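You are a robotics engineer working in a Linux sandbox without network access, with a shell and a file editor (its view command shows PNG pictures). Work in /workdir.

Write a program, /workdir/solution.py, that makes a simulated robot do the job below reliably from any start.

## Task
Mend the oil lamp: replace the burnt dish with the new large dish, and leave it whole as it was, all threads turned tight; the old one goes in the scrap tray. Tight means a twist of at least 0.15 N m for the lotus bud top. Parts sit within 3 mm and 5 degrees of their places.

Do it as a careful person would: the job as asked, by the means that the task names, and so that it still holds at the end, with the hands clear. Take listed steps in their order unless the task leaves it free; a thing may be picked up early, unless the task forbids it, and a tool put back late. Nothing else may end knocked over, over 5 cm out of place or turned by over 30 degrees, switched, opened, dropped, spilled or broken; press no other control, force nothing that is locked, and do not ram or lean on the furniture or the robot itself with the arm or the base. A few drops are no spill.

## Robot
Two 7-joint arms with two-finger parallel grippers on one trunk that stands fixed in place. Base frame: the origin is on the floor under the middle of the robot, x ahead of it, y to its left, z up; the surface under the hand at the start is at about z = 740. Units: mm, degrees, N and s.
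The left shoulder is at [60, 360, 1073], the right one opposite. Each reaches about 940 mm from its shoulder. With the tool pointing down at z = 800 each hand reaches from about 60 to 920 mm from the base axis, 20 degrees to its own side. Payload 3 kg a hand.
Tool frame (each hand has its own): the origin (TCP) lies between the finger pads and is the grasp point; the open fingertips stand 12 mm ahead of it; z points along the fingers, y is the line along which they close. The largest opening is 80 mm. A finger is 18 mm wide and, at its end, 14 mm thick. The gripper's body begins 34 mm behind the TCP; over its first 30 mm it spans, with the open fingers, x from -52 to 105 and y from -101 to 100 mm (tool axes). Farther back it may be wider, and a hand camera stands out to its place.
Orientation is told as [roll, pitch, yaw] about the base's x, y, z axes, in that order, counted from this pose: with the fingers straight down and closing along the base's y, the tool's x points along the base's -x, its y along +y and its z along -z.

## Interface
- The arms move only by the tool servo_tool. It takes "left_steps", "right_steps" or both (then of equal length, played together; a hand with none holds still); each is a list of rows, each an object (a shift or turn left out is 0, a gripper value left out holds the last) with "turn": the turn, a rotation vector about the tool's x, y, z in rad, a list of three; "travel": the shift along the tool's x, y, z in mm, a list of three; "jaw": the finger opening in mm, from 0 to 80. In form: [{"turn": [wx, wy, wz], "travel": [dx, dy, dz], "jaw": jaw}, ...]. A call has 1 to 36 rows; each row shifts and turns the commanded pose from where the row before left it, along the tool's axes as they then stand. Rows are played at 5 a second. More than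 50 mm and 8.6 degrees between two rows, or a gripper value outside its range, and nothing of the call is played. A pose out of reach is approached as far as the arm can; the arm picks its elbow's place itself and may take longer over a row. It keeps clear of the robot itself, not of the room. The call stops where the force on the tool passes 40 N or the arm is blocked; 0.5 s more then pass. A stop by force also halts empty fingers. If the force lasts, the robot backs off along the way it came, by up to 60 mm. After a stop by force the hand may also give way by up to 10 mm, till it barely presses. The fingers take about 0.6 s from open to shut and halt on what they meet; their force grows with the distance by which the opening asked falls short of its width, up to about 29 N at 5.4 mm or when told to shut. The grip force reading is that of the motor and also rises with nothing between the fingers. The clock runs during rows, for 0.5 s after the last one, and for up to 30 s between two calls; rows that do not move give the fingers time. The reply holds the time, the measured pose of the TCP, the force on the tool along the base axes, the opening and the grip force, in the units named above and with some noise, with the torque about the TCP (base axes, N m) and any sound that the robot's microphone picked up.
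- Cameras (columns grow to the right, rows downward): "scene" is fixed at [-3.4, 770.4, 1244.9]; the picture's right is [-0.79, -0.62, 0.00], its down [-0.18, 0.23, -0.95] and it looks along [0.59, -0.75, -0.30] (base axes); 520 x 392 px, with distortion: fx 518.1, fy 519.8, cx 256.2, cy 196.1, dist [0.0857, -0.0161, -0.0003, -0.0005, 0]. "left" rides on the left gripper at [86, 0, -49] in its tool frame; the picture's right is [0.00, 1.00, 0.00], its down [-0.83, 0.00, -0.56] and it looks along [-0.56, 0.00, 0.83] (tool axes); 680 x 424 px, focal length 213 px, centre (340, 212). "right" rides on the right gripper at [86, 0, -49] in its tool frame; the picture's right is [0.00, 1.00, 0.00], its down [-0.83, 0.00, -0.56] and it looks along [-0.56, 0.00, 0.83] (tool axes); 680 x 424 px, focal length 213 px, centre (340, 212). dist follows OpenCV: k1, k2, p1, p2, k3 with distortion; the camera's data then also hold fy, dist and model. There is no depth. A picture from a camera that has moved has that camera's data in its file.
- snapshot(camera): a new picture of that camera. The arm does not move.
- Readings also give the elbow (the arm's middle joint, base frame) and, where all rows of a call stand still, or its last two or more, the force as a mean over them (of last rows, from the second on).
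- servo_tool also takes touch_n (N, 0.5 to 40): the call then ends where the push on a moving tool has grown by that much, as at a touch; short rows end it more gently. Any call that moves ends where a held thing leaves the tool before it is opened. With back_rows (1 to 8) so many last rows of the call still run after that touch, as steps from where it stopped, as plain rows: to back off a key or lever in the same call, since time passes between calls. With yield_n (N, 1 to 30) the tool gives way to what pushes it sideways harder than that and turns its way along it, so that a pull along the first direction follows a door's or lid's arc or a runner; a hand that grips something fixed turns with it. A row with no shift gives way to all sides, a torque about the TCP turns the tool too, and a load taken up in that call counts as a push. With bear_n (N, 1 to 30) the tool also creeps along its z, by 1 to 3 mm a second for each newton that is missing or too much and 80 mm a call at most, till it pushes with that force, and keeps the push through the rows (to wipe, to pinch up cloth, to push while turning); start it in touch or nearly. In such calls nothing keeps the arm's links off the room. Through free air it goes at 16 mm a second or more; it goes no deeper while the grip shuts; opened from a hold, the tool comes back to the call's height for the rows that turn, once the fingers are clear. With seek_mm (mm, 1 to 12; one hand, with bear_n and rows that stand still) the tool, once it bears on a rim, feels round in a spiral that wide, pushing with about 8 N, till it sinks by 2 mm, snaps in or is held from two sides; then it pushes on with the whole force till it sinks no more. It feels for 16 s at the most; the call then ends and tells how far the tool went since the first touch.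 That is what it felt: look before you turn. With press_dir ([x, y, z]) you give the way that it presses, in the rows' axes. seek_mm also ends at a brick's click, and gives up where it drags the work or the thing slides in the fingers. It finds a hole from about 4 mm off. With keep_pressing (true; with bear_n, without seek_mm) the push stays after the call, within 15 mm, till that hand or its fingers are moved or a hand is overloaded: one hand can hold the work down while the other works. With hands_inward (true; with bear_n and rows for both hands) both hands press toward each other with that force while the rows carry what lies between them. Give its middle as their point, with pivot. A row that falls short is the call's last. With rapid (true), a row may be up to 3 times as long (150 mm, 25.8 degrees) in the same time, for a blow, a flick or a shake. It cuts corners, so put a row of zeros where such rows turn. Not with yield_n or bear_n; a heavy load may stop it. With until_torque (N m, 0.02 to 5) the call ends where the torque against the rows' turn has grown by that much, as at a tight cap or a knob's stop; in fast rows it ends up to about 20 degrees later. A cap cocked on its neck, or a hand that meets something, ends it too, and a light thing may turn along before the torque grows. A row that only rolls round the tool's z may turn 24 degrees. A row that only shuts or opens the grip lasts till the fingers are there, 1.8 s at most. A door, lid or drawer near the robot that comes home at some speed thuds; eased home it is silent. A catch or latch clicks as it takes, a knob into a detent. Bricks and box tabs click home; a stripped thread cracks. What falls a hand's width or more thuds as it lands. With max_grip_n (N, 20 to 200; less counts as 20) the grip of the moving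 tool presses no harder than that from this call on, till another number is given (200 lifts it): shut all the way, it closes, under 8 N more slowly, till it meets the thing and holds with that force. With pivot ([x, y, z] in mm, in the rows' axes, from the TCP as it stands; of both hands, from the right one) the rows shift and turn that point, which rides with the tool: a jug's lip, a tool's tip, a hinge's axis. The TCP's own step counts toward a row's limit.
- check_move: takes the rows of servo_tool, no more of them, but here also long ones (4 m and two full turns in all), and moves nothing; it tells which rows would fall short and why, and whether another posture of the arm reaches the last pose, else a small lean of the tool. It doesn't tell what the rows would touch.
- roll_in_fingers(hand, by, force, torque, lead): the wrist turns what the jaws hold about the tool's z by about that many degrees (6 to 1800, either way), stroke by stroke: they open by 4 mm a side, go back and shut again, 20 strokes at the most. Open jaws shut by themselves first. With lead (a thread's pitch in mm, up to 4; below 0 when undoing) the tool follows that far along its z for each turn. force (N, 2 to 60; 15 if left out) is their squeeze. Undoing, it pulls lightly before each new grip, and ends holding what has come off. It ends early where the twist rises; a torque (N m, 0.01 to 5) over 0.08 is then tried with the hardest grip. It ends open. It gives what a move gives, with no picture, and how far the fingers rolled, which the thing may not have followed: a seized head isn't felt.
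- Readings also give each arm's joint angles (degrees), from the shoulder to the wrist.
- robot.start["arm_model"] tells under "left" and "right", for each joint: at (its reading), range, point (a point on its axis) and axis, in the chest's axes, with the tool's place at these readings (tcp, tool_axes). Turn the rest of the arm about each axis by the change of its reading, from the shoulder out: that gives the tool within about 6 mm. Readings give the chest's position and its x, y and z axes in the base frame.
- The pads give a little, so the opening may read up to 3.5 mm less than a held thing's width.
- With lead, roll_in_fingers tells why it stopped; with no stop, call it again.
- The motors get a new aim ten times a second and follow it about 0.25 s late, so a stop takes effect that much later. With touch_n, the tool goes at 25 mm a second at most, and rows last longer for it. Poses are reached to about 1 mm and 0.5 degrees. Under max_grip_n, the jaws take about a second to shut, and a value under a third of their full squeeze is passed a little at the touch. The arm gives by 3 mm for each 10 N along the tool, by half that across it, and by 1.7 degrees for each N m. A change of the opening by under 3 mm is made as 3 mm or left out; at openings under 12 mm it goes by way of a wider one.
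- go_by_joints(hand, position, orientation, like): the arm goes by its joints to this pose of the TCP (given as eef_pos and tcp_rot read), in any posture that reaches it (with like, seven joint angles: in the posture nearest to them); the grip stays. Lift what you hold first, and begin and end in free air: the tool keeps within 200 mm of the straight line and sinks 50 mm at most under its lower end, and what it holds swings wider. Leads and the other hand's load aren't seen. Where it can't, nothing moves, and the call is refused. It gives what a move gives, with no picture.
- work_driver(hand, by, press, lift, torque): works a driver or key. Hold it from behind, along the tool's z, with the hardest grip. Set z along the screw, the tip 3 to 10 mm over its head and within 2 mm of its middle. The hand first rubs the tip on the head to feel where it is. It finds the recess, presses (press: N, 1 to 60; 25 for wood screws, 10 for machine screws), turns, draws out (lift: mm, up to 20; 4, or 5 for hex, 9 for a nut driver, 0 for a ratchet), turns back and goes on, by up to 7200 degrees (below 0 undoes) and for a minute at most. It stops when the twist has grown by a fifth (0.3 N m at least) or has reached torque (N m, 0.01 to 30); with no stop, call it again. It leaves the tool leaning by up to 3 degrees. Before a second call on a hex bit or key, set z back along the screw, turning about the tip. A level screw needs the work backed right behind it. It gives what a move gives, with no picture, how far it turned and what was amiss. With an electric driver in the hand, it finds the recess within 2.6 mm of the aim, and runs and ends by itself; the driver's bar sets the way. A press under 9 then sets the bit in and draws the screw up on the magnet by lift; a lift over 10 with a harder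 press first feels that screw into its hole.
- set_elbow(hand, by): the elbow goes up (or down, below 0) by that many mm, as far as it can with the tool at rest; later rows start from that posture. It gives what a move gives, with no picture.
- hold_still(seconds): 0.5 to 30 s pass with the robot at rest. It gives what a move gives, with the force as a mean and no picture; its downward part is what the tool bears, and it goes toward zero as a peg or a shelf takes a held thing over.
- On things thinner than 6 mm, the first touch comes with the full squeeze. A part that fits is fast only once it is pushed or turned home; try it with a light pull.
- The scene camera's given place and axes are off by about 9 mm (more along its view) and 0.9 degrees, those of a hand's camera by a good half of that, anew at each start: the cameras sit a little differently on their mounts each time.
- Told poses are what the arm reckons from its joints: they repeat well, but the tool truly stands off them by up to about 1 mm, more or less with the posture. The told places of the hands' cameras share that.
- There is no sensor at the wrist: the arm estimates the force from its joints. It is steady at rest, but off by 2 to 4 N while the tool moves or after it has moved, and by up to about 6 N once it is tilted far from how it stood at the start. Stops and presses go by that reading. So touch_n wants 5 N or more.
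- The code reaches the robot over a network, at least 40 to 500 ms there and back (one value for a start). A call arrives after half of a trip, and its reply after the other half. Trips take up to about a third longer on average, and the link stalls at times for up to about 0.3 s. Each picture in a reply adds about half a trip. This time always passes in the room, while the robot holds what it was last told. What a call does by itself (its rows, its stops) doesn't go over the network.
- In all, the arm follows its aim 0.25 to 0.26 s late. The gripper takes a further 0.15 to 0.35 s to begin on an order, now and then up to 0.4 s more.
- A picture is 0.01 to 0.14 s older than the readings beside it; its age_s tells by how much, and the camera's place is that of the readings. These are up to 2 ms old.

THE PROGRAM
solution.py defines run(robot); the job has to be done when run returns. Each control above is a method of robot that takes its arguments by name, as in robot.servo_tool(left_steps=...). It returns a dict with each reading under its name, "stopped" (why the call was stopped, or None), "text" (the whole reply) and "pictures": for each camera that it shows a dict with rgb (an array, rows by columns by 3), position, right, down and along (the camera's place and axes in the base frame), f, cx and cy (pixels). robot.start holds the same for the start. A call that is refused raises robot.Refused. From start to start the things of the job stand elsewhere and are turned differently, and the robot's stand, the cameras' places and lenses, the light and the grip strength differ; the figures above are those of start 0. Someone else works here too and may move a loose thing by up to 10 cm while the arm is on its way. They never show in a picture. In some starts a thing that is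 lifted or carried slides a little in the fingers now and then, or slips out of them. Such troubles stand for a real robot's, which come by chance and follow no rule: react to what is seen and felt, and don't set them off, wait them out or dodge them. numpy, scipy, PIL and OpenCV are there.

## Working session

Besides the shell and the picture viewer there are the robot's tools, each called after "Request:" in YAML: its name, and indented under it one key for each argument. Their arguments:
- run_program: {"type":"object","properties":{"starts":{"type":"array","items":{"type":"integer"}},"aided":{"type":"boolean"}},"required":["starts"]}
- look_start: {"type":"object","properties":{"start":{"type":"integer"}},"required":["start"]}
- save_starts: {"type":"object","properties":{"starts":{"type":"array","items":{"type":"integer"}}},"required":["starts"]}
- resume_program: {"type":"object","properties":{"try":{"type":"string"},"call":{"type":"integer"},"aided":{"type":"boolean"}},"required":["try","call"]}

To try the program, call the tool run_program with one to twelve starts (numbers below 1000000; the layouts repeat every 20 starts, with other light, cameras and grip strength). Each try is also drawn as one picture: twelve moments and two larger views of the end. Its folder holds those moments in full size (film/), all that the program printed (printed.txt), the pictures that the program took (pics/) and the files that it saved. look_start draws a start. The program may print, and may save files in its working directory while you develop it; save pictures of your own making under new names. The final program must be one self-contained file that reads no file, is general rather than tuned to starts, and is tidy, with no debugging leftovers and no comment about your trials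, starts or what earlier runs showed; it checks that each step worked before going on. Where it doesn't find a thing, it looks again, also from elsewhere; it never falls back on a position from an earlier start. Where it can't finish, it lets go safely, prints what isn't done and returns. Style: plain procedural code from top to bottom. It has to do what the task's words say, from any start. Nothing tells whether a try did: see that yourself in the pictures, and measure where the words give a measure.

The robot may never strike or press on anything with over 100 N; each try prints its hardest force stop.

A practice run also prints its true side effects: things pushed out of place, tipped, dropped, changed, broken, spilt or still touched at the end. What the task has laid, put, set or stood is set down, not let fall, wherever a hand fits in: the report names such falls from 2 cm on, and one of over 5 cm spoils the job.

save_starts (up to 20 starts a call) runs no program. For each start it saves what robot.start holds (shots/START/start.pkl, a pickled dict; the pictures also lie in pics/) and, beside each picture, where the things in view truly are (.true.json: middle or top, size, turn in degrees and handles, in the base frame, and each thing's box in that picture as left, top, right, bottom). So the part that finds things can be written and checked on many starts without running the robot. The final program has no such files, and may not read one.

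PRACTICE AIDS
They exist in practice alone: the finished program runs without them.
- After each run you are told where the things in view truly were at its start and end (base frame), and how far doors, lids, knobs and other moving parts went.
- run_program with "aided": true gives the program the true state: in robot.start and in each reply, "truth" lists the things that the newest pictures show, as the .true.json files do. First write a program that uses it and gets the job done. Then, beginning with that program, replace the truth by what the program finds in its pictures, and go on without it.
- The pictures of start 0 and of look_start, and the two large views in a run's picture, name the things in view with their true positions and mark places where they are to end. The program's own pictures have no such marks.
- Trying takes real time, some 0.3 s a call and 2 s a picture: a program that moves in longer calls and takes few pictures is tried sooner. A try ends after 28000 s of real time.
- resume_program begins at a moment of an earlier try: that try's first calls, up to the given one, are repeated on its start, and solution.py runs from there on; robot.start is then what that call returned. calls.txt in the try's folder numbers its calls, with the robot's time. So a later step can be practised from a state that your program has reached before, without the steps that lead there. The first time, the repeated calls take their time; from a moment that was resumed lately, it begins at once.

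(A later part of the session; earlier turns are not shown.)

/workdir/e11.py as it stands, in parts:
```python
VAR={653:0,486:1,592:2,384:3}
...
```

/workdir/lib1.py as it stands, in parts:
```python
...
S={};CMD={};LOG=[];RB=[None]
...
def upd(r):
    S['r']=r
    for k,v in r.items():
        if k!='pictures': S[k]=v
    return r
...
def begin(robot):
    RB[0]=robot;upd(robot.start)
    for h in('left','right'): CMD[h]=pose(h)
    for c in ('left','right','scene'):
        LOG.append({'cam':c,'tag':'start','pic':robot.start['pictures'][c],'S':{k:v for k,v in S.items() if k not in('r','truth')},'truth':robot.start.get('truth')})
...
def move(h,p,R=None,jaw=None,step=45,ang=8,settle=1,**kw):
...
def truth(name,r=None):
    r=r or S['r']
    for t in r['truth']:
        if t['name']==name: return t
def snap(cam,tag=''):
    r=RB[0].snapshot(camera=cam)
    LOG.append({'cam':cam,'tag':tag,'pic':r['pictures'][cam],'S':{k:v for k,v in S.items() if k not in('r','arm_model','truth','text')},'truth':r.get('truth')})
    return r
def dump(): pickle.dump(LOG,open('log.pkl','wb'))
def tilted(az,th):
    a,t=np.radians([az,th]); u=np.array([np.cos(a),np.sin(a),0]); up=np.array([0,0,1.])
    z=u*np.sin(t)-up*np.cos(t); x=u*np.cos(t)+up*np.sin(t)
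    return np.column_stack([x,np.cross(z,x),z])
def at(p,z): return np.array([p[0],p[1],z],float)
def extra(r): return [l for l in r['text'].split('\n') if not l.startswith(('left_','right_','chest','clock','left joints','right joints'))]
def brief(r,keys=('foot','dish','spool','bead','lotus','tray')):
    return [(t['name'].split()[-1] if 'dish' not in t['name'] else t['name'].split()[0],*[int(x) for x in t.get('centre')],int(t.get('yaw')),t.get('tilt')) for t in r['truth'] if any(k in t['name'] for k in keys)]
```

```bash
cd /workdir; sed -e "s/the left tool//; s/\['stopped.*//" runs/012_start11/out.txt | cut -c1-260
```

```text
0 0.0 variant 1 [486.  89. 929.]
27 22.6 [-17.8, 2.4, 50.3, 134.5, -3.0, 43.8, 34.4] [280.0, -80.0]
32 25.4 [-31.8, 3.9, 64.3, 134.3, -4.9, 44.2, -168.8] [70.0, -280.0]
34 26.9 [('foot', 486, 89, 830, 159, 0), ('small', 487, 93, 877, 159, 0), ('bead', 486, 89, 900, 159, 0), ('top', 486, 89, 929, 159, 0)]
43 29.8 gripped (0.13, 0.3)
52 32.0 pressed (0.15, 8.6) (None, [485.4, 88.4, 926.8], [-0.4, 0.2, 155.8], 'F', [-5.1, -1.7, 8.6], 'T', [0.11, -0.16, 0.15], 26.6, 42.3, [])
61 34.3 (None, [485.5, 88.4, 926.8], [-0.4, 0.2, 163.3], 'F', [-4.5, -1.4, 9.5], 'T', [-0.04, -0.13, 0.08], 26.6, 42.3, []) (0.08, 9.6)
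70 36.6 (None, [485.5, 88.4, 926.9], [-0.4, 0.3, 171.3], 'F', [-4.3, -2.0, 9.9], 'T', [0.0, -0.09, 0.0], 26.6, 41.7, []) (0.01, 9.9)
83 38.9 (None, [485.6, 88.4, 926.8], [-0.3, 0.4, 179.6], 'F', [-3.1, -2.2, 6.2], 'T', [-0.21, 0.01, -0.02], 26.6, 42.0, []) (0.0, 8.3)
96 41.2 (None, [485.6, 88.3, 926.8], [-0.3, 0.3, -172.6], 'F', [-5.3, -0.2, 9.4], 'T', [0.03, -0.23, 0.06], 26.6, 42.3, []) (0.06, 9.4)
99 41.2 [('foot', 486, 89, 830, 159, 0), ('small', 487, 93, 877, 159, 0), ('bead', 486, 89, 900, 159, 0), ('top', 486, 89, 929, -169, 0)]
118 44.4 undo 0 (None, [486.8, 89.7, 927.5], [0.1, -0.3, 60.7], 'F', [2.0, 0.1, 1.0], 'T', [0.02, -0.18, 0.1], 26.6, 42.6, []) [0.9, 6.1, 31.4, 135.6, -5.5, 39.5, 97.1]
121 44.4 [('foot', 487, 90, 830, 161, 0), ('small', 488, 94, 877, 161, 0), ('bead', 487, 90, 900, 161, 0), ('top', 487, 90, 930, 64, 0)]
130 48.8 back (None, [485.0, 89.0, 927.7], [0.0, 0.0, 155.5], 'F', [-0.5, -0.4, 1.0], 'T', [0.25, -0.09, -0.1], 36.4, 0.1, [])
158 53.2 undo 1 (None, [487.1, 90.9, 928.4], [0.0, -0.3, 61.1], 'F', [3.3, 2.8, 2.0], 'T', [-0.14, 0.15, -0.02], 26.6, 41.7, []) [1.6, 5.9, 30.6, 135.7, -5.2, 39.4, 97.2]
167 57.3 back (None, [484.4, 87.4, 927.8], [-0.1, 0.1, 155.1], 'F', [-0.9, 1.4, 1.3], 'T', [-0.16, -0.03, 0.01], 36.7, 0.0, [])
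197 61.5 undo 2 (None, [485.7, 89.8, 928.6], [0.2, -0.4, 60.6], 'F', [2.5, 7.0, 3.5], 'T', [0.2, -0.09, 0.2], 26.6, 41.6, []) [5.2, 5.7, 27.2, 135.6, -4.7, 39.7, 96.5]
208 66.0 back (None, [484.8, 86.4, 928.4], [-0.1, 0.3, 155.3], 'F', [0.1, 1.0, 0.3], 'T', [-0.04, 0.11, 0.06], 36.4, 0.1, [])
235 70.4 undo 3 (None, [483.1, 87.4, 928.9], [0.4, -0.3, 60.6], 'F', [-3.6, 2.3, 5.1], 'T', [0.32, 0.19, 0.17], 26.3, 41.8, []) [7.8, 5.4, 24.9, 135.6, -4.0, 39.9, 96.3]
236 70.4 [('foot', 484, 88, 830, 165, 0), ('small', 485, 92, 877, 165, 0), ('bead', 484, 88, 900, 165, 0), ('top', 484, 89, 932, 138, 0)]
244 75.1 back (None, [487.2, 88.3, 928.8], [-0.3, 0.0, 155.3], 'F', [-0.2, -0.6, 1.1], 'T', [-0.06, -0.03, 0.08], 36.4, 0.1, [])
264 79.6 undo 4 (None, [486.3, 86.0, 930.4], [0.0, -0.3, 60.9], 'F', [-4.1, -5.8, 1.2], 'T', [-0.06, -0.18, -0.09], 26.6, 41.7, []) [12.0, 5.4, 20.6, 135.2, -3.4, 39.8, 96.2]
274 84.3 back (None, [487.2, 91.0, 929.4], [-0.2, 0.3, 155.3], 'F', [-0.2, -2.0, 1.0], 'T', [-0.07, -0.03, 0.05], 36.4, 0.0, [])
293 88.7 undo 5 (None, [487.4, 93.7, 930.4], [-0.5, -0.1, 60.6], 'F', [2.2, 5.4, 1.7], 'T', [-0.1, -0.18, 0.04], 26.9, 42.4, []) [14.5, 4.7, 17.5, 136.2, -2.5, 38.8, 94.4]
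306 93.1 back (None, [486.2, 88.1, 930.4], [-0.2, -0.1, 154.9], 'F', [0.5, 4.5, 0.3], 'T', [0.19, 0.08, 0.02], 36.4, 2.9, [])
329 97.7 undo 6 (None, [486.4, 85.3, 930.9], [0.2, -0.1, 60.4], 'F', [3.6, -4.2, 1.4], 'T', [0.05, 0.27, 0.14], 26.6, 42.3, []) [16.9, 5.3, 15.9, 135.1, -2.4, 40.0, 94.9]
331 97.7 [('foot', 489, 86, 831, -164, 1), ('small', 487, 90, 878, -164, 1), ('bead', 488, 87, 901, -164, 1), ('top', 487, 87, 934, 48, 1)]
345 102.1 back (None, [485.3, 89.6, 932.3], [-0.1, 0.2, 155.3], 'F', [-0.2, 0.0, 2.0], 'T', [-0.04, -0.2, -0.02], 36.4, 0.0, [])
360 106.6 undo 7 (None, [483.3, 90.3, 932.7], [-0.4, -0.2, 60.6], 'F', [-5.9, 0.1, 4.8], 'T', [-0.08, 0.06, -0.09], 26.3, 42.3, []) [17.9, 4.2, 14.6, 136.4, -1.9, 39.2, 94.5]
375 111.1 back (None, [487.8, 87.0, 932.0], [0.1, 0.3, 155.1], 'F', [-1.3, -3.8, 0.2], 'T', [-0.04, -0.22, 0.17], 36.7, 1.9, [])
393 115.5 undo 8 (None, [490.3, 88.8, 932.4], [-0.6, -0.3, 61.0], 'F', [6.4, -1.3, 0.4], 'T', [0.05, -0.14, 0.02], 26.3, 42.4, []) [18.8, 5.1, 13.4, 135.2, -2.3, 39.3, 94.9]
395 115.5 [('foot', 496, 95, 831, -116, 1), ('small', 492, 97, 878, -116, 1), ('bead', 495, 96, 901, -116, 1), ('top', 494, 95, 935, -63, 1)]
411 120.0 back (None, [484.2, 90.8, 933.0], [-0.1, 0.2, 155.4], 'F', [0.2, 6.1, 1.9], 'T', [-0.13, -0.11, 0.08], 36.7, 2.2, [])
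432 124.4 undo 9 (None, [482.5, 87.1, 933.3], [-0.2, -0.3, 60.4], 'F', [-2.5, -4.6, 0.4], 'T', [-0.01, 0.0, 0.03], 0.0, 32.7, []) [19.6, 4.3, 13.3, 136.1, -2.0, 39.6, 94.8]
434 124.4 [('foot', 499, 98, 833, -116, 3), ('small', 497, 102, 880, -116, 3), ('bead', 501, 101, 903, -116, 3), ('top', 502, 102, 936, 43, 3)]
439 125.8 lift6 (None, [485.8, 90.4, 937.3], [0.2, 0.2, 60.5], 'F', [-2.4, -3.7, -2.8], 'T', [0.09, 0.04, 0.02], 0.0, 32.5, []) [('foot', 501, 99, 834, -116, 4), ('small', 499, 104, 881, -116, 4), ('bead', 503, 104, 904, -116, 4), ('top', 505, 105, 937, 44, 4)
448 127.4 lift25 (None, [486.2, 88.1, 959.8], [0.0, 0.0, 60.3], 'F', [-2.8, -3.4, 0.1], 'T', [-0.17, 0.02, -0.01], 0.0, 32.2, []) [('foot', 499, 96, 832, -116, 2), ('small', 495, 99, 879, -116, 2), ('bead', 499, 98, 902, -116, 2), ('top', 500, 98, 935, 44, 2)]
458 130.1 touch ('stopped in row 1 (left hand): the force on the tool passed its limit at 43 N (the readings are from after the stop); the commanded pose is now the measured one', [486.2, 84.2, 960.9], [-1.4, -0.5, 60.2], 'F', [-6.0, -3.3, 6.4], 'T', [-0.07, -
489 139.4 seek ('stopped in row 3 (left hand): it sank and bears again, or is held from two sides; the commanded pose is now the measured one', [482.0, 80.6, 954.3], [-1.5, -0.6, 60.6], 'F', [-0.5, -1.4, 0.0], 'T', [0.21, -0.04, 0.16], 0.0, 32.5, [' went since
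496 141.6 do 0 ('stopped in row 7 (left hand): the force on the tool passed its limit at 40 N (the readings are from after the stop); the commanded pose is now the measured one', [481.3, 80.4, 958.0], [1.3, -1.8, -51.6], 'F', [-2.5, -2.3, 0.7], 'T', [0.06, -0.
497 141.6 [('foot', 497, 94, 830, -116, 0), ('small', 493, 96, 877, -116, 0), ('bead', 497, 94, 900, -116, 0), ('top', 497, 94, 933, 61, 0)]
512 145.6 held (0.21, 0.8) (0.11, 8.2)
517 146.9 back ('stopped in row 3 (left hand): the force on the tool passed its limit at 42 N (the readings are from after the stop); the commanded pose is now the measured one', [483.1, 78.2, 962.7], [2.6, -2.7, -51.7], 'F', [-5.0, -2.9, 3.3], 'T', [0.12, -0.
546 154.2 do 1 (None, [483.2, 77.9, 960.0], [-3.7, -1.0, 67.9], 'F', [1.4, -1.1, -0.2], 'T', [0.02, 0.04, 0.07], 0.0, 29.1, ['left hand out of reach, approached as far as the arm can: row 12 (row 12: joint 2, 7 at its end (1 is at the shoulder); short by 1.0 m
549 155.9 back (None, [483.8, 82.9, 942.1], [-4.0, -1.0, 68.3], 'F', [3.1, -6.5, 3.2], 'T', [0.18, -0.1, -0.07], 36.7, 2.4, ['left hand out of reach, approached as far as the arm can: row 2 (row 2: joint 2, 7 at its end (1 is at the shoulder); short by 11.0 mm
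563 158.3 do 2 (None, [482.2, 81.8, 941.1], [-3.7, -0.8, 68.2], 'F', [-2.4, -6.1, 4.3], 'T', [0.09, -0.04, -0.11], 0.0, 32.8, ['left hand out of reach, approached as far as the arm can: row 1 (row 1: joint 2, 7 at its end (1 is at the shoulder); short by 0.0 m
583 162.9 back (None, [487.3, 91.3, 929.8], [-1.0, -3.7, 12.8], 'F', [2.5, 0.4, 0.3], 'T', [-0.2, 0.29, 0.05], 36.1, 0.1, ['stops so far: 3, the hardest at 43 N'])
608 168.3 do 3 (None, [488.0, 89.8, 933.7], [-2.7, 1.6, 107.1], 'F', [5.1, -5.0, 12.4], 'T', [0.12, 0.63, 0.05], 25.8, 41.9, ['stops so far: 3, the hardest at 43 N'])
610 168.3 [('foot', 493, 97, 835, -118, 5), ('small', 486, 101, 881, -119, 5), ('bead', 487, 100, 904, -119, 5), ('top', 486, 101, 937, 88, 5)]
634 173.4 back (None, [485.2, 90.8, 924.9], [-1.1, -3.4, 14.6], 'F', [0.2, -0.5, 0.4], 'T', [0.01, 0.01, 0.05], 35.8, 0.1, ['stops so far: 3, the hardest at 43 N'])
659 178.0 do 4 (None, [485.2, 91.7, 924.6], [-3.2, 1.7, 109.0], 'F', [-2.4, 3.3, 4.0], 'T', [0.18, -0.2, 0.39], 0.0, 32.5, ['stops so far: 3, the hardest at 43 N'])
687 182.8 back (None, [485.6, 87.5, 928.7], [-1.1, -3.7, 14.1], 'F', [0.4, -0.7, 1.1], 'T', [0.19, -0.07, -0.15], 36.1, 0.0, ['stops so far: 3, the hardest at 43 N'])
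700 185.9 do 5 ('stopped in row 4 (left hand): the torque grew by the amount asked; the commanded pose is now the measured one', [484.4, 89.7, 928.3], [3.1, -2.3, -53.8], 'F', [-2.7, 3.5, 0.1], 'T', [0.0, -0.01, 0.23], 0.0, 32.1, ['stops so far: 3, the hardest
702 185.9 [('foot', 507, 87, 833, -117, 4), ('small', 506, 86, 880, -116, 4), ('bead', 510, 84, 903, -78, 4), ('top', 511, 82, 937, -57, 4)]
718 190.3 held (0.23, -0.5) (0.24, -0.6)
725 192.2 back (None, [487.3, 86.9, 930.2], [-1.4, -3.3, 14.8], 'F', [0.2, -1.9, 0.0], 'T', [0.23, 0.24, 0.0], 36.1, 0.0, ['stops so far: 3, the hardest at 43 N'])
746 198.2 do 6 (None, [486.5, 86.9, 930.9], [-3.8, 1.7, 109.4], 'F', [-2.7, 2.6, 7.1], 'T', [0.23, -0.12, 0.15], 0.0, 32.4, ['stops so far: 3, the hardest at 43 N'])
747 198.2 [('foot', 510, 84, 835, -118, 5), ('small', 508, 83, 882, -117, 5), ('bead', 513, 79, 904, -77, 5), ('top', 515, 76, 938, 26, 5)]
771 203.3 back (None, [489.2, 87.8, 931.0], [-1.3, -3.6, 14.0], 'F', [4.3, -3.1, 10.2], 'T', [0.18, -0.07, -0.09], 35.6, 0.1, ['stops so far: 3, the hardest at 43 N'])
805 207.9 do 7 (None, [486.5, 89.6, 926.4], [-3.5, 1.8, 108.5], 'F', [-3.3, 3.9, 2.5], 'T', [0.02, -0.11, 0.02], 0.0, 32.5, ['stops so far: 3, the hardest at 43 N'])
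830 212.2 back (None, [489.2, 87.4, 929.9], [-0.9, -3.4, 14.0], 'F', [5.9, -1.2, 8.4], 'T', [0.25, 0.02, -0.12], 35.8, 0.1, ['stops so far: 3, the hardest at 43 N'])
869 217.2 do 8 (None, [486.1, 89.1, 925.5], [-3.4, 1.8, 108.7], 'F', [-2.3, 3.1, 2.5], 'T', [-0.11, -0.01, 0.08], 0.0, 32.0, ['stops so far: 3, the hardest at 43 N'])
872 217.2 [('foot', 505, 84, 836, -126, 6), ('small', 505, 83, 883, -144, 6), ('bead', 509, 78, 905, -121, 6), ('top', 511, 74, 939, -171, 6)]
897 221.8 back (None, [489.2, 88.1, 929.9], [-1.1, -3.6, 13.7], 'F', [4.3, -1.3, 7.9], 'T', [0.19, -0.1, -0.11], 35.8, 0.1, ['stops so far: 3, the hardest at 43 N'])
936 226.4 do 9 (None, [486.1, 89.3, 926.2], [-3.5, 1.8, 108.2], 'F', [-2.2, 4.3, 3.8], 'T', [0.0, -0.09, 0.11], 0.0, 32.7, ['stops so far: 3, the hardest at 43 N'])
938 226.4 [('foot', 506, 84, 836, -130, 6), ('small', 506, 83, 883, -148, 6), ('bead', 510, 78, 905, -140, 6), ('top', 512, 75, 938, 86, 6)]
967 231.5 back (None, [489.0, 86.9, 930.5], [-1.1, -3.7, 14.1], 'F', [6.4, -2.0, 11.5], 'T', [0.34, 0.14, -0.08], 35.6, 0.1, ['stops so far: 3, the hardest at 43 N'])
1000 236.1 do 10 (None, [486.2, 89.2, 925.3], [-3.4, 1.7, 108.4], 'F', [-4.7, 3.2, 3.5], 'T', [0.05, -0.4, 0.13], 0.0, 32.7, ['stops so far: 3, the hardest at 43 N'])
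1002 236.1 [('foot', 506, 84, 836, -136, 6), ('small', 507, 84, 882, -155, 6), ('bead', 510, 78, 905, -170, 6), ('top', 512, 74, 938, 12, 6)]
1028 240.9 back (None, [488.6, 87.4, 929.4], [-1.2, -3.6, 14.0], 'F', [5.8, -1.9, 8.3], 'T', [0.25, -0.04, -0.06], 35.8, 0.1, ['stops so far: 3, the hardest at 43 N'])
1063 245.9 do 11 (None, [486.1, 88.1, 925.1], [-3.4, 1.7, 108.7], 'F', [-3.3, 5.1, 4.8], 'T', [-0.27, -0.11, 0.29], 0.0, 32.7, ['stops so far: 3, the hardest at 43 N'])
1065 245.9 [('foot', 504, 82, 836, -144, 7), ('small', 507, 82, 883, -180, 7), ('bead', 509, 76, 905, 162, 7), ('top', 511, 73, 938, -67, 7)]
1091 251.2 back (None, [486.1, 88.2, 926.2], [-1.2, -3.6, 13.4], 'F', [1.4, -0.1, -0.2], 'T', [-0.16, 0.03, 0.02], 36.1, 0.0, ['stops so far: 3, the hardest at 43 N'])
1093 253.6 free (0.13, -1.0)
1111 257.2 pressed (-0.06, 0.5) (None, [484.9, 87.8, 921.5], [-1.5, -3.2, 22.9], 'F', [-3.4, -3.6, 0.5], 'T', [0.02, -0.03, -0.06], 0.0, 32.2, ['stops so far: 3, the hardest at 43 N'])
1128 259.5 (None, [484.5, 88.2, 921.2], [-1.5, -3.3, 17.0], 'F', [-4.2, -1.7, -2.1], 'T', [0.06, 0.08, 0.03]) (0.01, -2.3)
1146 261.8 (None, [484.5, 88.3, 921.1], [-1.1, -3.3, 11.2], 'F', [-4.0, -0.3, -0.9], 'T', [0.05, 0.18, 0.2]) (0.2, -1.1)
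1158 264.1 (None, [484.2, 89.2, 920.8], [-0.4, -3.5, 5.2], 'F', [-3.6, 0.6, -1.7], 'T', [0.11, 0.29, 0.08]) (0.03, -2.2)
1160 264.1 [('foot', 503, 93, 831, -145, 1), ('small', 504, 98, 878, 178, 1), ('bead', 505, 93, 901, 148, 1), ('top', 505, 93, 934, 20, 1)]
1172 266.7 (None, [484.6, 88.8, 921.2], [-0.3, -3.5, -0.8], 'F', [-4.1, 0.9, -0.5], 'T', [0.15, -0.03, 0.17]) (0.17, -0.9)
1183 269.0 (None, [484.7, 89.1, 921.6], [0.3, -3.8, -6.7], 'F', [-4.7, 2.4, 0.9], 'T', [0.03, -0.18, 0.09]) (0.09, 1.0)
1193 271.3 (None, [485.2, 89.6, 921.6], [0.4, -3.9, -12.6], 'F', [-3.8, 1.6, 0.8], 'T', [0.23, -0.01, 0.13]) (0.13, 0.6)
1195 271.3 [('foot', 504, 92, 832, -145, 2), ('small', 506, 96, 879, 178, 2), ('bead', 507, 91, 902, 148, 2), ('top', 507, 91, 935, 20, 2)]
1209 273.9 (None, [484.3, 89.7, 921.7], [0.8, -3.7, -18.8], 'F', [-4.4, 1.2, 1.8], 'T', [0.3, 0.04, 0.06]) (0.07, 2.3)
1221 276.2 (None, [485.5, 89.4, 922.2], [1.2, -3.6, -24.8], 'F', [-4.6, 2.2, 3.9], 'T', [0.11, -0.11, 0.2]) (0.2, 3.6)
1230 278.6 (None, [485.0, 89.1, 922.2], [1.7, -3.6, -30.9], 'F', [-5.3, 1.7, 4.7], 'T', [0.24, -0.06, 0.02]) (0.12, 3.8)
1232 278.6 [('foot', 505, 90, 833, -145, 3), ('small', 507, 93, 880, 178, 3), ('bead', 508, 88, 902, 148, 3), ('top', 509, 87, 936, 20, 3)]
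1246 281.2 (None, [485.7, 89.7, 922.4], [2.0, -3.3, -36.9], 'F', [-4.1, 2.9, 4.5], 'T', [0.1, 0.02, 0.12]) (0.09, 4.3)
1258 283.5 (None, [485.6, 90.2, 922.1], [2.5, -3.3, -42.8], 'F', [-4.0, 5.7, 3.9], 'T', [-0.15, -0.22, 0.15]) (0.14, 3.5)
1269 285.8 (None, [485.8, 90.3, 922.2], [2.8, -2.7, -48.7], 'F', [-2.4, 4.7, 3.4], 'T', [-0.04, -0.32, 0.16]) (0.16, 3.1)
1271 285.8 [('foot', 506, 88, 834, -146, 4), ('small', 509, 90, 881, 178, 4), ('bead', 510, 85, 903, 148, 4), ('top', 511, 83, 937, 20, 4)]
1289 289.0 open (0.27, 1.0) [('foot', 508, 92, 832, -147, 2), ('small', 510, 95, 879, 176, 3), ('bead', 511, 90, 902, 143, 3), ('top', 512, 90, 935, -17, 2)]
```

```bash
cd /workdir; for s in 10 12; do echo == $s; sed -e "s/the left tool//; s/\['stopped.*//; s/stopped in row//; s/; the commanded pose is now the measured one//; s/(left hand): //; s/('bead'[^)]*), //; s/('small'[^)]*), //; s/, \[\])//; s/(None, //; s/'//g; s/, / /g" runs/012_start$s/out.txt | cut -d' ' -f2- | cut -c1-170 | grep -v ' back '; done
```

```text
== 10
0.0 variant 0 [653. 255. 929.]
22.6 [-22.4 19.6 34.4 113.7 -14.0 50.8 19.1] [250.0 -100.0]
25.3 [-49.2 35.2 66.1 112.0 -38.4 58.4 -154.6] [60.0 -290.0]
26.8 [(foot 653 255 830 96 0) (top 653 255 929 96 0)]
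29.4 gripped (0.01 0.8)
31.6 [652.3 254.3 926.9] [0.3 -0.2 178.8] F [-1.4 -3.4 0.2] T [0.03 0.08 0.08] 26.6 31.0 (0.08 0.2)
33.9 [652.3 254.3 927.0] [0.3 -0.3 -173.2] F [-2.6 -3.1 -0.4] T [0.1 0.04 0.18] 26.6 31.3 (0.17 -0.3)
36.1 [652.4 254.3 927.0] [0.3 -0.3 -165.1] F [-1.8 -2.2 0.7] T [0.0 0.07 0.08] 26.6 30.7 (0.07 0.9)
38.4 [652.4 254.3 927.0] [0.3 -0.3 -157.1] F [-0.1 -1.9 -0.4] T [0.09 0.27 -0.11] 26.6 31.0 (-0.12 -0.3)
38.4 [(foot 653 255 830 96 0) (top 653 255 929 127 0)]
41.3 undo 0 [652.9 254.7 927.7] [-0.1 0.1 75.8] F [0.9 -1.9 0.7] T [0.12 0.13 0.02] 26.6 31.5 [-8.2 20.3 19.1 115.1 -8.9 45.9 91.8]
41.3 [(foot 653 255 830 96 0) (top 653 255 930 0 0)]
49.9 undo 1 [652.9 255.1 927.6] [-0.1 0.1 75.9] F [0.3 -2.8 0.0] T [0.26 0.02 -0.03] 26.6 30.7 [-7.3 20.2 18.1 115.1 -8.4 45.9 91.5]
58.4 undo 2 [652.8 254.1 928.7] [-0.2 0.3 76.3] F [-1.6 -4.2 0.9] T [0.06 0.11 0.09] 26.6 31.6 [-7.3 20.1 18.2 115.1 -8.2 45.9 91.8]
67.2 undo 3 [653.0 254.5 929.4] [-0.1 0.2 76.0] F [-1.4 -4.2 1.7] T [0.2 0.09 0.15] 26.6 31.5 [-6.5 19.9 17.3 115.0 -7.8 46.1 91.3]
67.2 [(foot 653 255 830 96 0) (top 653 255 932 76 0)]
75.8 undo 4 [653.2 254.9 930.0] [0.0 0.1 76.1] F [-0.9 -3.8 2.1] T [-0.1 0.18 0.09] 26.6 30.9 [-4.1 19.7 14.8 115.0 -6.7 46.1 90.6]
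84.2 undo 5 [653.1 255.2 930.8] [-0.1 0.2 76.4] F [0.3 -5.2 3.2] T [0.25 -0.09 0.01] 26.6 30.8 [-3.8 19.5 14.4 115.0 -6.4 46.2 90.6]
92.4 undo 6 [653.0 255.2 930.9] [0.0 0.2 76.3] F [-1.9 -3.6 1.7] T [0.02 0.13 0.0] 26.6 31.6 [-2.6 19.4 13.2 115.0 -5.8 46.2 90.2]
92.4 [(foot 653 255 830 96 0) (top 653 255 934 153 0)]
101.2 undo 7 [652.9 255.3 932.3] [-0.1 0.3 76.1] F [2.0 -4.0 0.4] T [0.15 -0.03 0.0] 26.6 30.9 [-0.7 19.1 11.1 115.0 -4.6 46.2 89.1]
109.5 undo 8 [653.5 255.7 931.8] [0.1 0.1 75.9] F [0.6 -0.2 -0.2] T [0.12 0.17 0.14] 26.6 30.8 [-0.8 19.3 11.3 114.8 -5.0 46.5 89.2]
109.5 [(foot 653 255 830 96 0) (top 653 256 935 -36 0)]
117.5 undo 9 [652.6 255.5 933.6] [-0.1 0.1 75.9] F [2.4 0.3 0.8] T [0.08 -0.02 0.02] 26.6 31.2 [-1.3 19.0 11.8 115.1 -5.1 46.4 89.3]
117.5 [(foot 653 255 830 96 0) (top 653 255 935 -131 0)]
118.7 lift6 [653.0 254.4 939.6] [0.0 0.2 75.7] F [0.9 -0.3 -1.1] T [-0.02 0.07 0.01] 26.6 31.1 [(foot 653 255 830 96 0) (top 653 254 941 -131 0)]
120.2 lift25 [653.1 254.4 958.7] [0.0 0.2 75.7] F [1.5 -0.6 0.9] T [0.02 0.15 -0.02] 26.6 31.1 [(foot 653 255 830 96 0) (top 653 254 960 -131 0)]
123.1 touch (" 1 the force on the tool changed by as much as was asked; the commanded pose now lies on the rows line as far along as the tool got" [653.0 255.5 933.5] [0.
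125.8 do 0 ( 6 the torque grew by the amount asked [653.2 255.1 933.2] [0.0 0.3 -36.6] F [1.0 -0.1 -0.7] T [-0.05 0.21 0.12] 26.6 31.4 
125.8 [(foot 653 255 830 96 0) (top 653 255 935 116 0)]
129.4 held (0.14 0.6) (0.11 0.7)
137.2 do 1 [653.0 255.2 932.1] [-0.2 -0.1 171.7] F [-0.1 -1.7 2.9] T [0.28 0.1 0.1] 26.6 31.4
145.4 do 2 [653.5 255.0 930.6] [-0.1 0.0 161.3] F [2.4 0.8 1.2] T [-0.07 -0.11 -0.01] 26.6 30.6
151.5 do 3 ( 2 the torque grew by the amount asked [652.4 254.4 930.1] [0.4 -0.1 56.1] F [1.1 0.0 0.8] T [-0.08 0.1 0.1] 26.6 30.8 
151.5 [(foot 653 255 830 96 0) (top 653 255 933 -64 0)]
155.2 held (0.14 0.3) (0.1 0.0)
162.9 do 4 [653.6 254.9 929.5] [-0.1 -0.1 176.7] F [0.3 0.7 3.6] T [-0.16 0.19 0.14] 26.6 31.3
171.3 do 5 ( 8 the torque grew by the amount asked [653.0 255.5 928.9] [0.2 0.5 -93.6] F [-0.3 -0.6 -0.6] T [0.23 -0.17 0.2] 26.6 31.1 
171.3 [(foot 653 255 830 96 0) (top 653 255 932 -130 0)]
175.1 held (0.17 -0.9) (0.16 -1.0)
182.6 do 6 [653.2 255.0 928.4] [-0.2 0.3 168.4] F [-1.4 0.8 3.6] T [-0.07 0.01 -0.02] 26.6 31.5
182.6 [(foot 653 255 830 96 0) (top 653 255 931 -35 0)]
189.1 do 7 ( 2 the torque grew by the amount asked [653.1 255.1 927.3] [0.3 -0.5 54.2] F [-0.6 -1.0 2.2] T [0.15 0.08 0.15] 26.6 30.6 
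189.1 [(foot 653 255 830 96 0) (top 653 255 931 -48 0)]
193.2 held (0.16 0.9) (0.13 0.6)
195.8 free (0.05 1.9)
199.2 pressed (0.06 11.6) [653.2 255.2 927.3] [-0.2 -0.8 86.5] F [-2.8 0.8 11.6] T [0.1 0.26 0.06] 27.4 30.7
201.5 [653.3 255.1 927.3] [-0.2 -0.6 80.4] F [-3.8 0.5 10.8] T [0.14 0.02 0.05]) (0.05 10.5)
203.7 [653.3 255.1 927.3] [-0.2 -0.5 74.7] F [-4.7 1.2 10.6] T [-0.06 0.09 0.04]) (0.07 10.7)
205.9 [653.3 255.1 927.3] [-0.2 -0.5 68.5] F [-4.4 1.1 9.6] T [0.22 0.01 0.06]) (0.04 8.7)
205.9 [(foot 653 255 830 96 0) (top 653 255 931 -66 0)]
208.4 [653.4 255.1 927.3] [-0.1 -0.7 62.7] F [-4.4 0.0 10.8] T [0.01 0.09 0.0]) (0.02 11.1)
210.6 [653.4 255.1 927.3] [-0.1 -0.6 56.4] F [-3.9 0.4 12.5] T [0.2 0.08 0.02]) (0.03 11.3)
212.8 [653.4 255.1 927.3] [0.0 -0.7 50.5] F [-4.4 -0.1 9.9] T [0.0 0.05 0.13]) (0.09 9.4)
212.8 [(foot 653 255 830 96 0) (top 653 255 931 -84 0)]
215.3 [653.5 255.1 927.2] [0.0 -0.6 44.4] F [-3.7 -0.7 10.0] T [0.22 0.18 0.17]) (0.17 9.7)
217.5 [653.6 255.1 927.3] [0.0 -0.6 38.6] F [-4.5 1.0 10.4] T [-0.01 -0.05 0.05]) (0.06 10.5)
219.7 [653.6 255.0 927.2] [0.2 -0.6 32.6] F [-2.8 3.8 10.8] T [-0.43 0.25 0.02]) (0.03 11.0)
219.7 [(foot 653 255 830 96 0) (top 653 255 931 -102 0)]
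222.2 [653.6 255.0 927.2] [0.3 -0.6 26.6] F [-3.9 2.2 11.9] T [-0.06 -0.06 -0.06]) (-0.03 11.8)
224.5 [653.6 255.0 927.2] [0.3 -0.6 20.5] F [-3.3 1.5 11.2] T [-0.1 0.09 0.02]) (0.02 11.0)
226.8 [653.7 255.0 927.2] [0.3 -0.5 14.8] F [-2.4 3.2 9.7] T [-0.15 -0.16 0.01]) (0.04 10.4)
226.8 [(foot 654 255 830 96 0) (top 654 255 931 -120 0)]
230.2 open (0.02 0.1) [(foot 654 255 830 96 0) (top 654 255 931 -120 0)]
== 12
0.0 variant 2 [592. -35. 929.]
22.5 [18.4 27.7 21.0 98.7 -11.8 55.7 44.0] [270.0 -80.0]
25.5 [-9.0 40.5 55.8 97.0 -37.1 63.1 -156.1] [60.0 -300.0]
26.9 [(foot 592 -35 830 83 0) (top 592 -35 929 83 0)]
29.6 gripped (-0.08 0.2)
31.8 pressed (-0.07 10.3) [592.2 -34.6 926.5] [0.0 0.3 145.9] F [0.0 6.4 10.3] T [-0.12 0.23 -0.07] 26.7 24.5
34.0 [592.3 -34.6 926.5] [-0.1 0.5 153.7] F [-0.1 6.6 9.5] T [-0.26 0.26 -0.15] 26.7 24.4 (-0.15 9.3)
36.2 [592.3 -34.6 926.5] [-0.1 0.5 162.0] F [-0.3 6.3 11.3] T [-0.21 0.02 -0.02] 26.7 24.7 (-0.04 11.6)
38.5 [592.3 -34.6 926.5] [0.0 0.4 169.9] F [-1.6 4.9 9.9] T [0.03 0.03 -0.11] 26.7 25.0 (-0.12 10.0)
40.6 [592.3 -34.6 926.5] [0.1 0.4 177.7] F [-1.2 6.0 10.7] T [-0.03 0.16 -0.1] 26.7 24.5 (-0.12 10.6)
40.6 [(foot 592 -35 830 83 0) (top 592 -35 929 115 0)]
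43.7 undo 0 [591.7 -35.1 927.4] [-0.1 0.1 51.2] F [-0.3 -0.1 -0.1] T [-0.05 -0.04 -0.03] 26.7 25.1 [27.9 28.9 9.9 100.3 -6.0 51.2 91.4]
43.7 [(foot 592 -35 830 83 0) (top 592 -35 930 -11 0)]
52.3 undo 1 [592.0 -34.8 927.8] [0.0 -0.1 51.3] F [0.7 0.4 2.0] T [-0.2 0.28 -0.06] 26.9 24.4 [28.4 28.9 9.3 100.2 -5.9 51.4 91.6]
60.2 undo 2 [591.5 -35.3 928.6] [-0.1 0.0 51.3] F [0.3 1.9 4.4] T [-0.19 0.12 0.14] 26.8 24.7 [28.1 28.8 9.6 100.2 -5.9 51.4 91.6]
68.1 undo 3 [591.4 -35.6 929.1] [0.1 0.1 51.1] F [-4.2 0.4 3.7] T [0.02 0.07 0.01] 26.7 24.8 [28.5 28.9 9.3 100.0 -5.6 51.6 91.2]
68.1 [(foot 592 -35 830 84 0) (top 592 -35 932 64 0)]
77.4 undo 4 [591.9 -35.9 930.2] [0.2 -0.1 51.3] F [-5.9 -0.4 2.9] T [0.08 0.1 -0.08] 26.7 25.3 [29.9 28.8 7.6 99.8 -4.8 51.9 90.9]
86.0 undo 5 [592.5 -34.8 930.6] [-0.2 -0.1 51.3] F [-2.1 -2.8 3.7] T [-0.09 0.07 -0.02] 26.9 25.1 [29.8 28.6 7.6 100.2 -4.7 51.4 90.7]
94.2 undo 6 [592.9 -34.4 931.6] [0.0 0.0 51.4] F [2.3 -1.8 2.0] T [-0.11 0.09 0.04] 26.9 25.1 [30.4 28.5 6.9 100.0 -4.2 51.7 90.4]
94.2 [(foot 592 -35 830 84 0) (top 592 -35 934 140 0)]
102.3 undo 7 [592.8 -34.6 931.9] [-0.1 -0.1 51.4] F [2.7 0.3 1.7] T [-0.17 -0.05 0.08] 26.9 24.5 [31.1 28.4 6.2 100.1 -3.9 51.7 90.4]
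110.3 undo 8 [592.6 -34.1 932.7] [-0.5 0.2 51.4] F [5.1 1.4 2.5] T [0.07 0.11 -0.13] 26.5 25.3 [31.3 28.1 5.8 100.5 -3.3 51.1 89.9]
110.3 [(foot 592 -35 830 84 0) (top 592 -35 935 -49 1)]
118.9 undo 9 [592.2 -34.2 933.3] [-0.2 0.0 51.4] F [5.4 3.4 1.3] T [-0.12 0.01 -0.04] 26.5 25.2 [32.9 28.0 4.2 100.3 -2.5 51.5 89.5]
118.9 [(foot 592 -35 830 84 0) (top 591 -36 935 -142 1)]
120.2 lift6 [590.1 -36.9 938.6] [-0.1 0.1 51.0] F [0.3 1.4 1.3] T [-0.25 0.09 0.02] 26.5 25.0 [(foot 592 -35 830 84 0) (top 589 -38 941 -142 2)]
121.7 lift25 [592.0 -35.0 959.0] [0.0 0.1 51.4] F [1.0 0.8 0.4] T [-0.11 0.13 -0.15] 26.5 25.5 [(foot 592 -35 830 84 0) (top 591 -36 961 -142 2)]
124.7 touch (" 1 the force on the tool changed by as much as was asked; the commanded pose now lies on the rows line as far along as the tool got" [593.0 -34.0 932.7] [0.
129.1 do 0 [590.9 -34.4 932.0] [-0.1 -0.1 146.3] F [-2.5 3.2 0.3] T [0.02 0.04 0.03] 26.5 24.8
129.1 [(foot 592 -35 830 84 0) (top 592 -35 934 -47 0)]
138.7 do 1 [591.8 -34.6 932.4] [-0.1 -0.1 133.8] F [-2.6 2.7 2.8] T [-0.12 0.1 0.02] 26.7 24.9
145.5 do 2 ( 3 the torque grew by the amount asked [592.3 -35.0 931.2] [-0.1 0.1 26.1] F [0.7 -1.2 0.3] T [-0.08 0.26 -0.09] 26.7 25.0 
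145.5 [(foot 592 -35 830 84 0) (top 592 -35 933 35 0)]
149.3 held (-0.09 0.6) (-0.11 0.5)
153.3 do 3 ( 3 the torque grew by the amount asked [592.3 -34.8 931.1] [-0.2 0.2 45.3] F [1.3 -1.1 1.4] T [-0.25 0.21 0.07] 26.9 24.9 
153.3 [(foot 592 -35 830 84 0) (top 592 -35 933 24 0)]
157.1 held (0.06 1.4) (0.06 1.4)
163.4 do 4 ( 8 the torque grew by the amount asked [592.6 -35.7 929.3] [-0.2 0.0 -42.5] F [0.7 -1.5 1.2] T [0.01 0.09 -0.13] 26.9 24.9 
163.4 [(foot 592 -35 830 84 0) (top 592 -35 933 -76 0)]
167.2 held (-0.13 1.3) (-0.15 1.3)
175.0 do 5 [591.8 -35.0 928.8] [0.0 0.1 147.0] F [0.6 0.4 4.0] T [-0.05 0.05 0.12] 27.0 25.3
182.3 do 6 ( 6 the torque grew by the amount asked [592.1 -35.4 928.2] [-0.1 0.1 -39.6] F [0.1 1.0 -0.3] T [-0.42 0.1 0.02] 27.4 25.2 
182.3 [(foot 592 -35 830 84 0) (top 592 -35 932 -61 0)]
186.0 held (0.02 -0.5) (0.0 -0.4)
191.6 do 7 ( 7 the torque grew by the amount asked [591.9 -35.2 928.2] [0.1 0.1 -37.4] F [-0.6 0.5 1.3] T [-0.03 0.02 -0.1] 27.3 25.2 
191.6 [(foot 592 -35 830 84 0) (top 592 -35 932 -151 0)]
195.7 held (-0.1 1.3) (-0.12 1.4)
198.8 free (0.0 0.6)
202.2 pressed (0.11 10.0) [592.0 -35.3 927.1] [0.1 0.1 57.8] F [-1.2 2.9 10.0] T [-0.13 0.35 0.11] 27.2 25.1
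204.4 [592.0 -35.3 927.1] [0.1 0.1 51.6] F [-2.1 4.2 10.2] T [-0.34 0.17 0.01]) (0.02 10.4)
206.7 [592.2 -35.3 926.9] [0.0 0.0 45.6] F [-2.2 1.9 11.4] T [-0.04 0.0 0.1]) (0.1 11.3)
208.9 [592.2 -35.4 926.9] [-0.1 0.0 40.0] F [-1.8 3.5 10.6] T [-0.01 0.09 -0.09]) (0.07 11.0)
208.9 [(foot 592 -35 830 84 0) (top 592 -35 932 -169 0)]
211.3 [592.3 -35.3 926.8] [0.0 -0.1 33.7] F [-2.2 2.2 10.6] T [0.15 0.14 -0.04]) (-0.04 10.5)
213.5 [592.3 -35.3 926.7] [0.0 -0.2 27.6] F [-2.3 2.6 11.1] T [-0.09 0.06 -0.15]) (-0.14 11.3)
215.9 [592.3 -35.3 926.6] [0.0 -0.3 21.8] F [-1.5 3.5 11.3] T [-0.08 0.07 -0.07]) (-0.05 11.3)
215.9 [(foot 592 -35 830 84 0) (top 592 -35 932 173 0)]
218.3 [592.3 -35.3 926.5] [0.0 -0.2 15.8] F [-3.2 3.5 10.1] T [-0.2 -0.19 -0.03]) (-0.03 10.2)
220.5 [592.4 -35.4 926.4] [0.2 -0.1 9.8] F [-2.9 3.4 10.6] T [-0.11 -0.1 -0.03]) (-0.01 10.6)
222.7 [592.4 -35.3 926.4] [0.1 -0.2 3.9] F [-2.9 1.6 10.5] T [-0.01 0.07 -0.06]) (-0.05 10.3)
222.7 [(foot 592 -36 830 84 0) (top 592 -36 932 154 0)]
225.1 [592.2 -35.4 926.4] [0.2 -0.2 -2.1] F [-2.0 4.3 9.3] T [-0.23 0.02 -0.16]) (-0.15 9.3)
227.3 [592.2 -35.3 926.3] [0.1 -0.2 -8.2] F [-1.8 2.6 9.1] T [-0.11 0.14 -0.09]) (-0.07 8.8)
229.6 [592.2 -35.4 926.3] [0.2 -0.1 -14.1] F [-0.6 2.8 7.6] T [-0.36 0.01 0.07]) (0.09 7.6)
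229.6 [(foot 592 -36 830 84 0) (top 592 -36 932 136 0)]
232.9 open (0.08 0.3) [(foot 592 -36 830 84 0) (top 592 -36 932 136 0)]
```

```bash
cd /workdir; grep -E " do | held" runs/012_start13/out.txt | sed -e "s/the left tool//; s/\['stopped.*//; s/stopped in row//; s/; the commanded pose is now the measured one//; s/(left hand): //; s/'//g; s/, / /g" | cut -c1-150; python - <<'E'
import json,glob
for s in (14,15,16,17,18,19):
    for f in glob.glob(f'/workdir/shots/{s}/pics/*left.true.json')+glob.glob(f'/workdir/shots/{s}/pics/*scene.true.json'):
        d=json.load(open(f)); d=d if isinstance(d,list) else d.get('things',d)
        for t in d:
            if isinstance(t,dict) and t['name']=='lotus bud top': print(s,f[-22:],t['centre'])
E
cat > e12.py <<'E'
def roll(deg,per=23.5):
    n=int(math.ceil(abs(deg)/per))
    return [{'turn':[0,0,math.radians(deg/n)]} for _ in range(n)]
def run(robot):
    import time
    begin(robot)
    f=open('out.txt','w')
    def P(*a): print(S['clock'],*a,file=f);f.flush()
    def st(r): return ((r['stopped'] or '')[:60],S['left_eef_pos'],S['left_tcp_rot'][2],'Tz',S['left_wrist_torque'][2],S['left_finger_gap'],S['left_grasp_force'])
    def tr():
        q=snap('left');return [(b[0],b[3],b[4]) for b in brief(q) if b[0] in('foot','small','top')]
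    def sv(rows,**k): return upd(robot.servo_tool(left_steps=rows,**k))
    def hs(t=0.5): r=upd(robot.hold_still(seconds=t));return S['left_wrist_torque'][2],S['left_wrist_force'][2],S['left_tcp_rot'][2]
    def meas():
        a=hs();sv([{'jaw':33}]);b=hs();return a,b,round(a[0]-b[0],2)
    move('right',[330,-500,1180],tilted(180,0))
    for p,az,th in [([520,330,1130],180,0),([520,300,1130],-135,20),([520,300,1130],-90,40),([520,-40,1130],-90,40),([520,100,1130],-45,40)]:
        move('left',p,tilted(az,th));r=snap('left','survey')
        if truth('lotus bud top',r): L=np.array(truth('lotus bud top',r)['centre'])
    var=min(VAR.items(),key=lambda kv:np.hypot(kv[0][0]-L[0],kv[0][1]-L[1]))[1]
    P('variant',var,L)
    move('left',at(L,1000),tilted(-60,40));snap('left','lamp')
    move('left',at(L,1000),tilted(-110,0),jaw=45);snap('left','lamp')
    move('left',at(L,960),tilted(180,0));snap('left','lamp')
    move('left',at(L,927),tilted(180,0),step=20,jaw=36);P(tr())
    sv([{'jaw':0}]);sv(roll(-3));P('undo3',meas(),tr())
    sv([{'jaw':0}]);sv(roll(-6));P('undo9',meas(),tr())
    sv([{'jaw':0}]);sv(roll(-61));P('undo70',meas(),tr())
    pr=[0,5,5,0][var]
    if var<2:
        for k,a in enumerate([35,15,10,10,10,10,10,15,15,15]):
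            sv([{'jaw':0}]+([{'travel':[0,0,pr]}] if pr else [])+roll(a,8));P(k,meas(),tr())
            if pr: sv([{'travel':[0,0,-pr]}])
    elif var==2:
        for k,(q,per) in enumerate([(0.25,23.5),(0.25,6),(0.4,6),(0.6,6)]):
            sv([{'jaw':0},{'travel':[0,0,pr]}]);r=sv(roll([140,40,40,40][k],per),until_torque=q);P(st(r),meas(),tr())
            sv([{'travel':[0,0,-pr]}]+roll(-30))
    else:
        for q in (0.2,0.35):
            r=upd(robot.roll_in_fingers(hand='left',by=200,force=20,lead=1.0,torque=q));P(st(r),extra(r),tr())
        sv([{'jaw':0}]);sv(roll(-3));P('undo3',meas(),tr())
        sv([{'jaw':0}]);sv(roll(-6));P('undo9',meas(),tr())
    dump()
E
```

```text
416 126.6 seek ( 3 it sank and bears again or is held from two sides [385.0 220.7 933.4] [0.2 0.2 84.7] F [-2.1 -0.1 0.0] T [0.15 -0.36 -0.03] 26.5 34
427 129.7 do 0 ( 7 the torque grew by the amount asked [385.1 220.4 933.0] [0.0 0.1 -51.3] F [-0.5 -2.1 -2.6] T [0.2 -0.09 0.21] 26.5 34.9 
437 133.3 held (0.19 -1.2) (0.18 -1.0)
448 138.4 do 1 ( 3 the torque grew by the amount asked [384.5 220.4 932.3] [0.1 0.0 23.9] F [-0.1 1.2 0.1] T [-0.07 -0.1 0.08] 26.5 34.9 
455 141.9 held (0.07 0.2) (0.08 -0.2)
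473 148.3 do 2 (None [386.0 220.3 931.0] [0.1 -0.1 176.4] F [2.8 3.4 0.3] T [0.04 -0.02 -0.11] 26.7 34.8 [])
493 156.8 do 3 (None [384.8 218.9 930.3] [-0.1 0.1 161.4] F [5.5 1.8 0.9] T [-0.02 0.15 -0.13] 26.7 34.9 [])
523 165.8 do 4 (None [385.3 219.6 928.5] [0.2 0.0 158.3] F [5.2 -0.8 -0.5] T [-0.11 -0.09 0.0] 26.7 35.1 [])
544 172.6 do 5 ( 3 the torque grew by the amount asked [383.6 219.9 928.6] [0.3 0.0 17.8] F [-2.7 0.8 -0.7] T [0.11 -0.15 0.07] 26.7 34.9 
555 176.2 held (0.06 -1.1) (0.06 -1.2)
584 183.0 do 6 (None [385.5 219.9 928.4] [0.1 -0.1 173.9] F [1.1 3.8 0.1] T [-0.05 -0.09 -0.01] 26.7 35.2 [])
625 192.0 do 7 (None [386.1 219.3 926.7] [0.1 -0.2 159.6] F [3.0 0.5 2.2] T [-0.04 -0.1 -0.03] 26.7 35.0 [])
652 198.9 do 8 ( 3 the torque grew by the amount asked [383.5 219.4 926.0] [0.3 -0.1 28.0] F [-1.7 0.8 -1.0] T [0.14 -0.07 0.07] 27.3 35.0 
668 202.5 held (0.05 -1.1) (0.05 -1.1)
14 ics/000_left.true.json [536.0, 123.0, 929.0]
14 cs/000_scene.true.json [536.0, 123.0, 929.0]
15 ics/000_left.true.json [380.0, 130.0, 929.0]
15 cs/000_scene.true.json [380.0, 130.0, 929.0]
16 ics/000_left.true.json [406.0, 47.0, 929.0]
16 cs/000_scene.true.json [406.0, 47.0, 929.0]
17 ics/000_left.true.json [525.0, 231.0, 929.0]
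17 cs/000_scene.true.json [525.0, 231.0, 929.0]
18 ics/000_left.true.json [525.0, 82.0, 929.0]
18 cs/000_scene.true.json [525.0, 82.0, 929.0]
19 ics/000_left.true.json [486.0, 262.0, 929.0]
19 cs/000_scene.true.json [486.0, 262.0, 929.0]
```

```bash
cd /workdir; (echo "VAR={(536,123):0,(380,130):1,(406,47):2,(525,231):3}"; cat lib1.py e12.py) > solution.py; python -m py_compile solution.py
```

```text
(no output)
```

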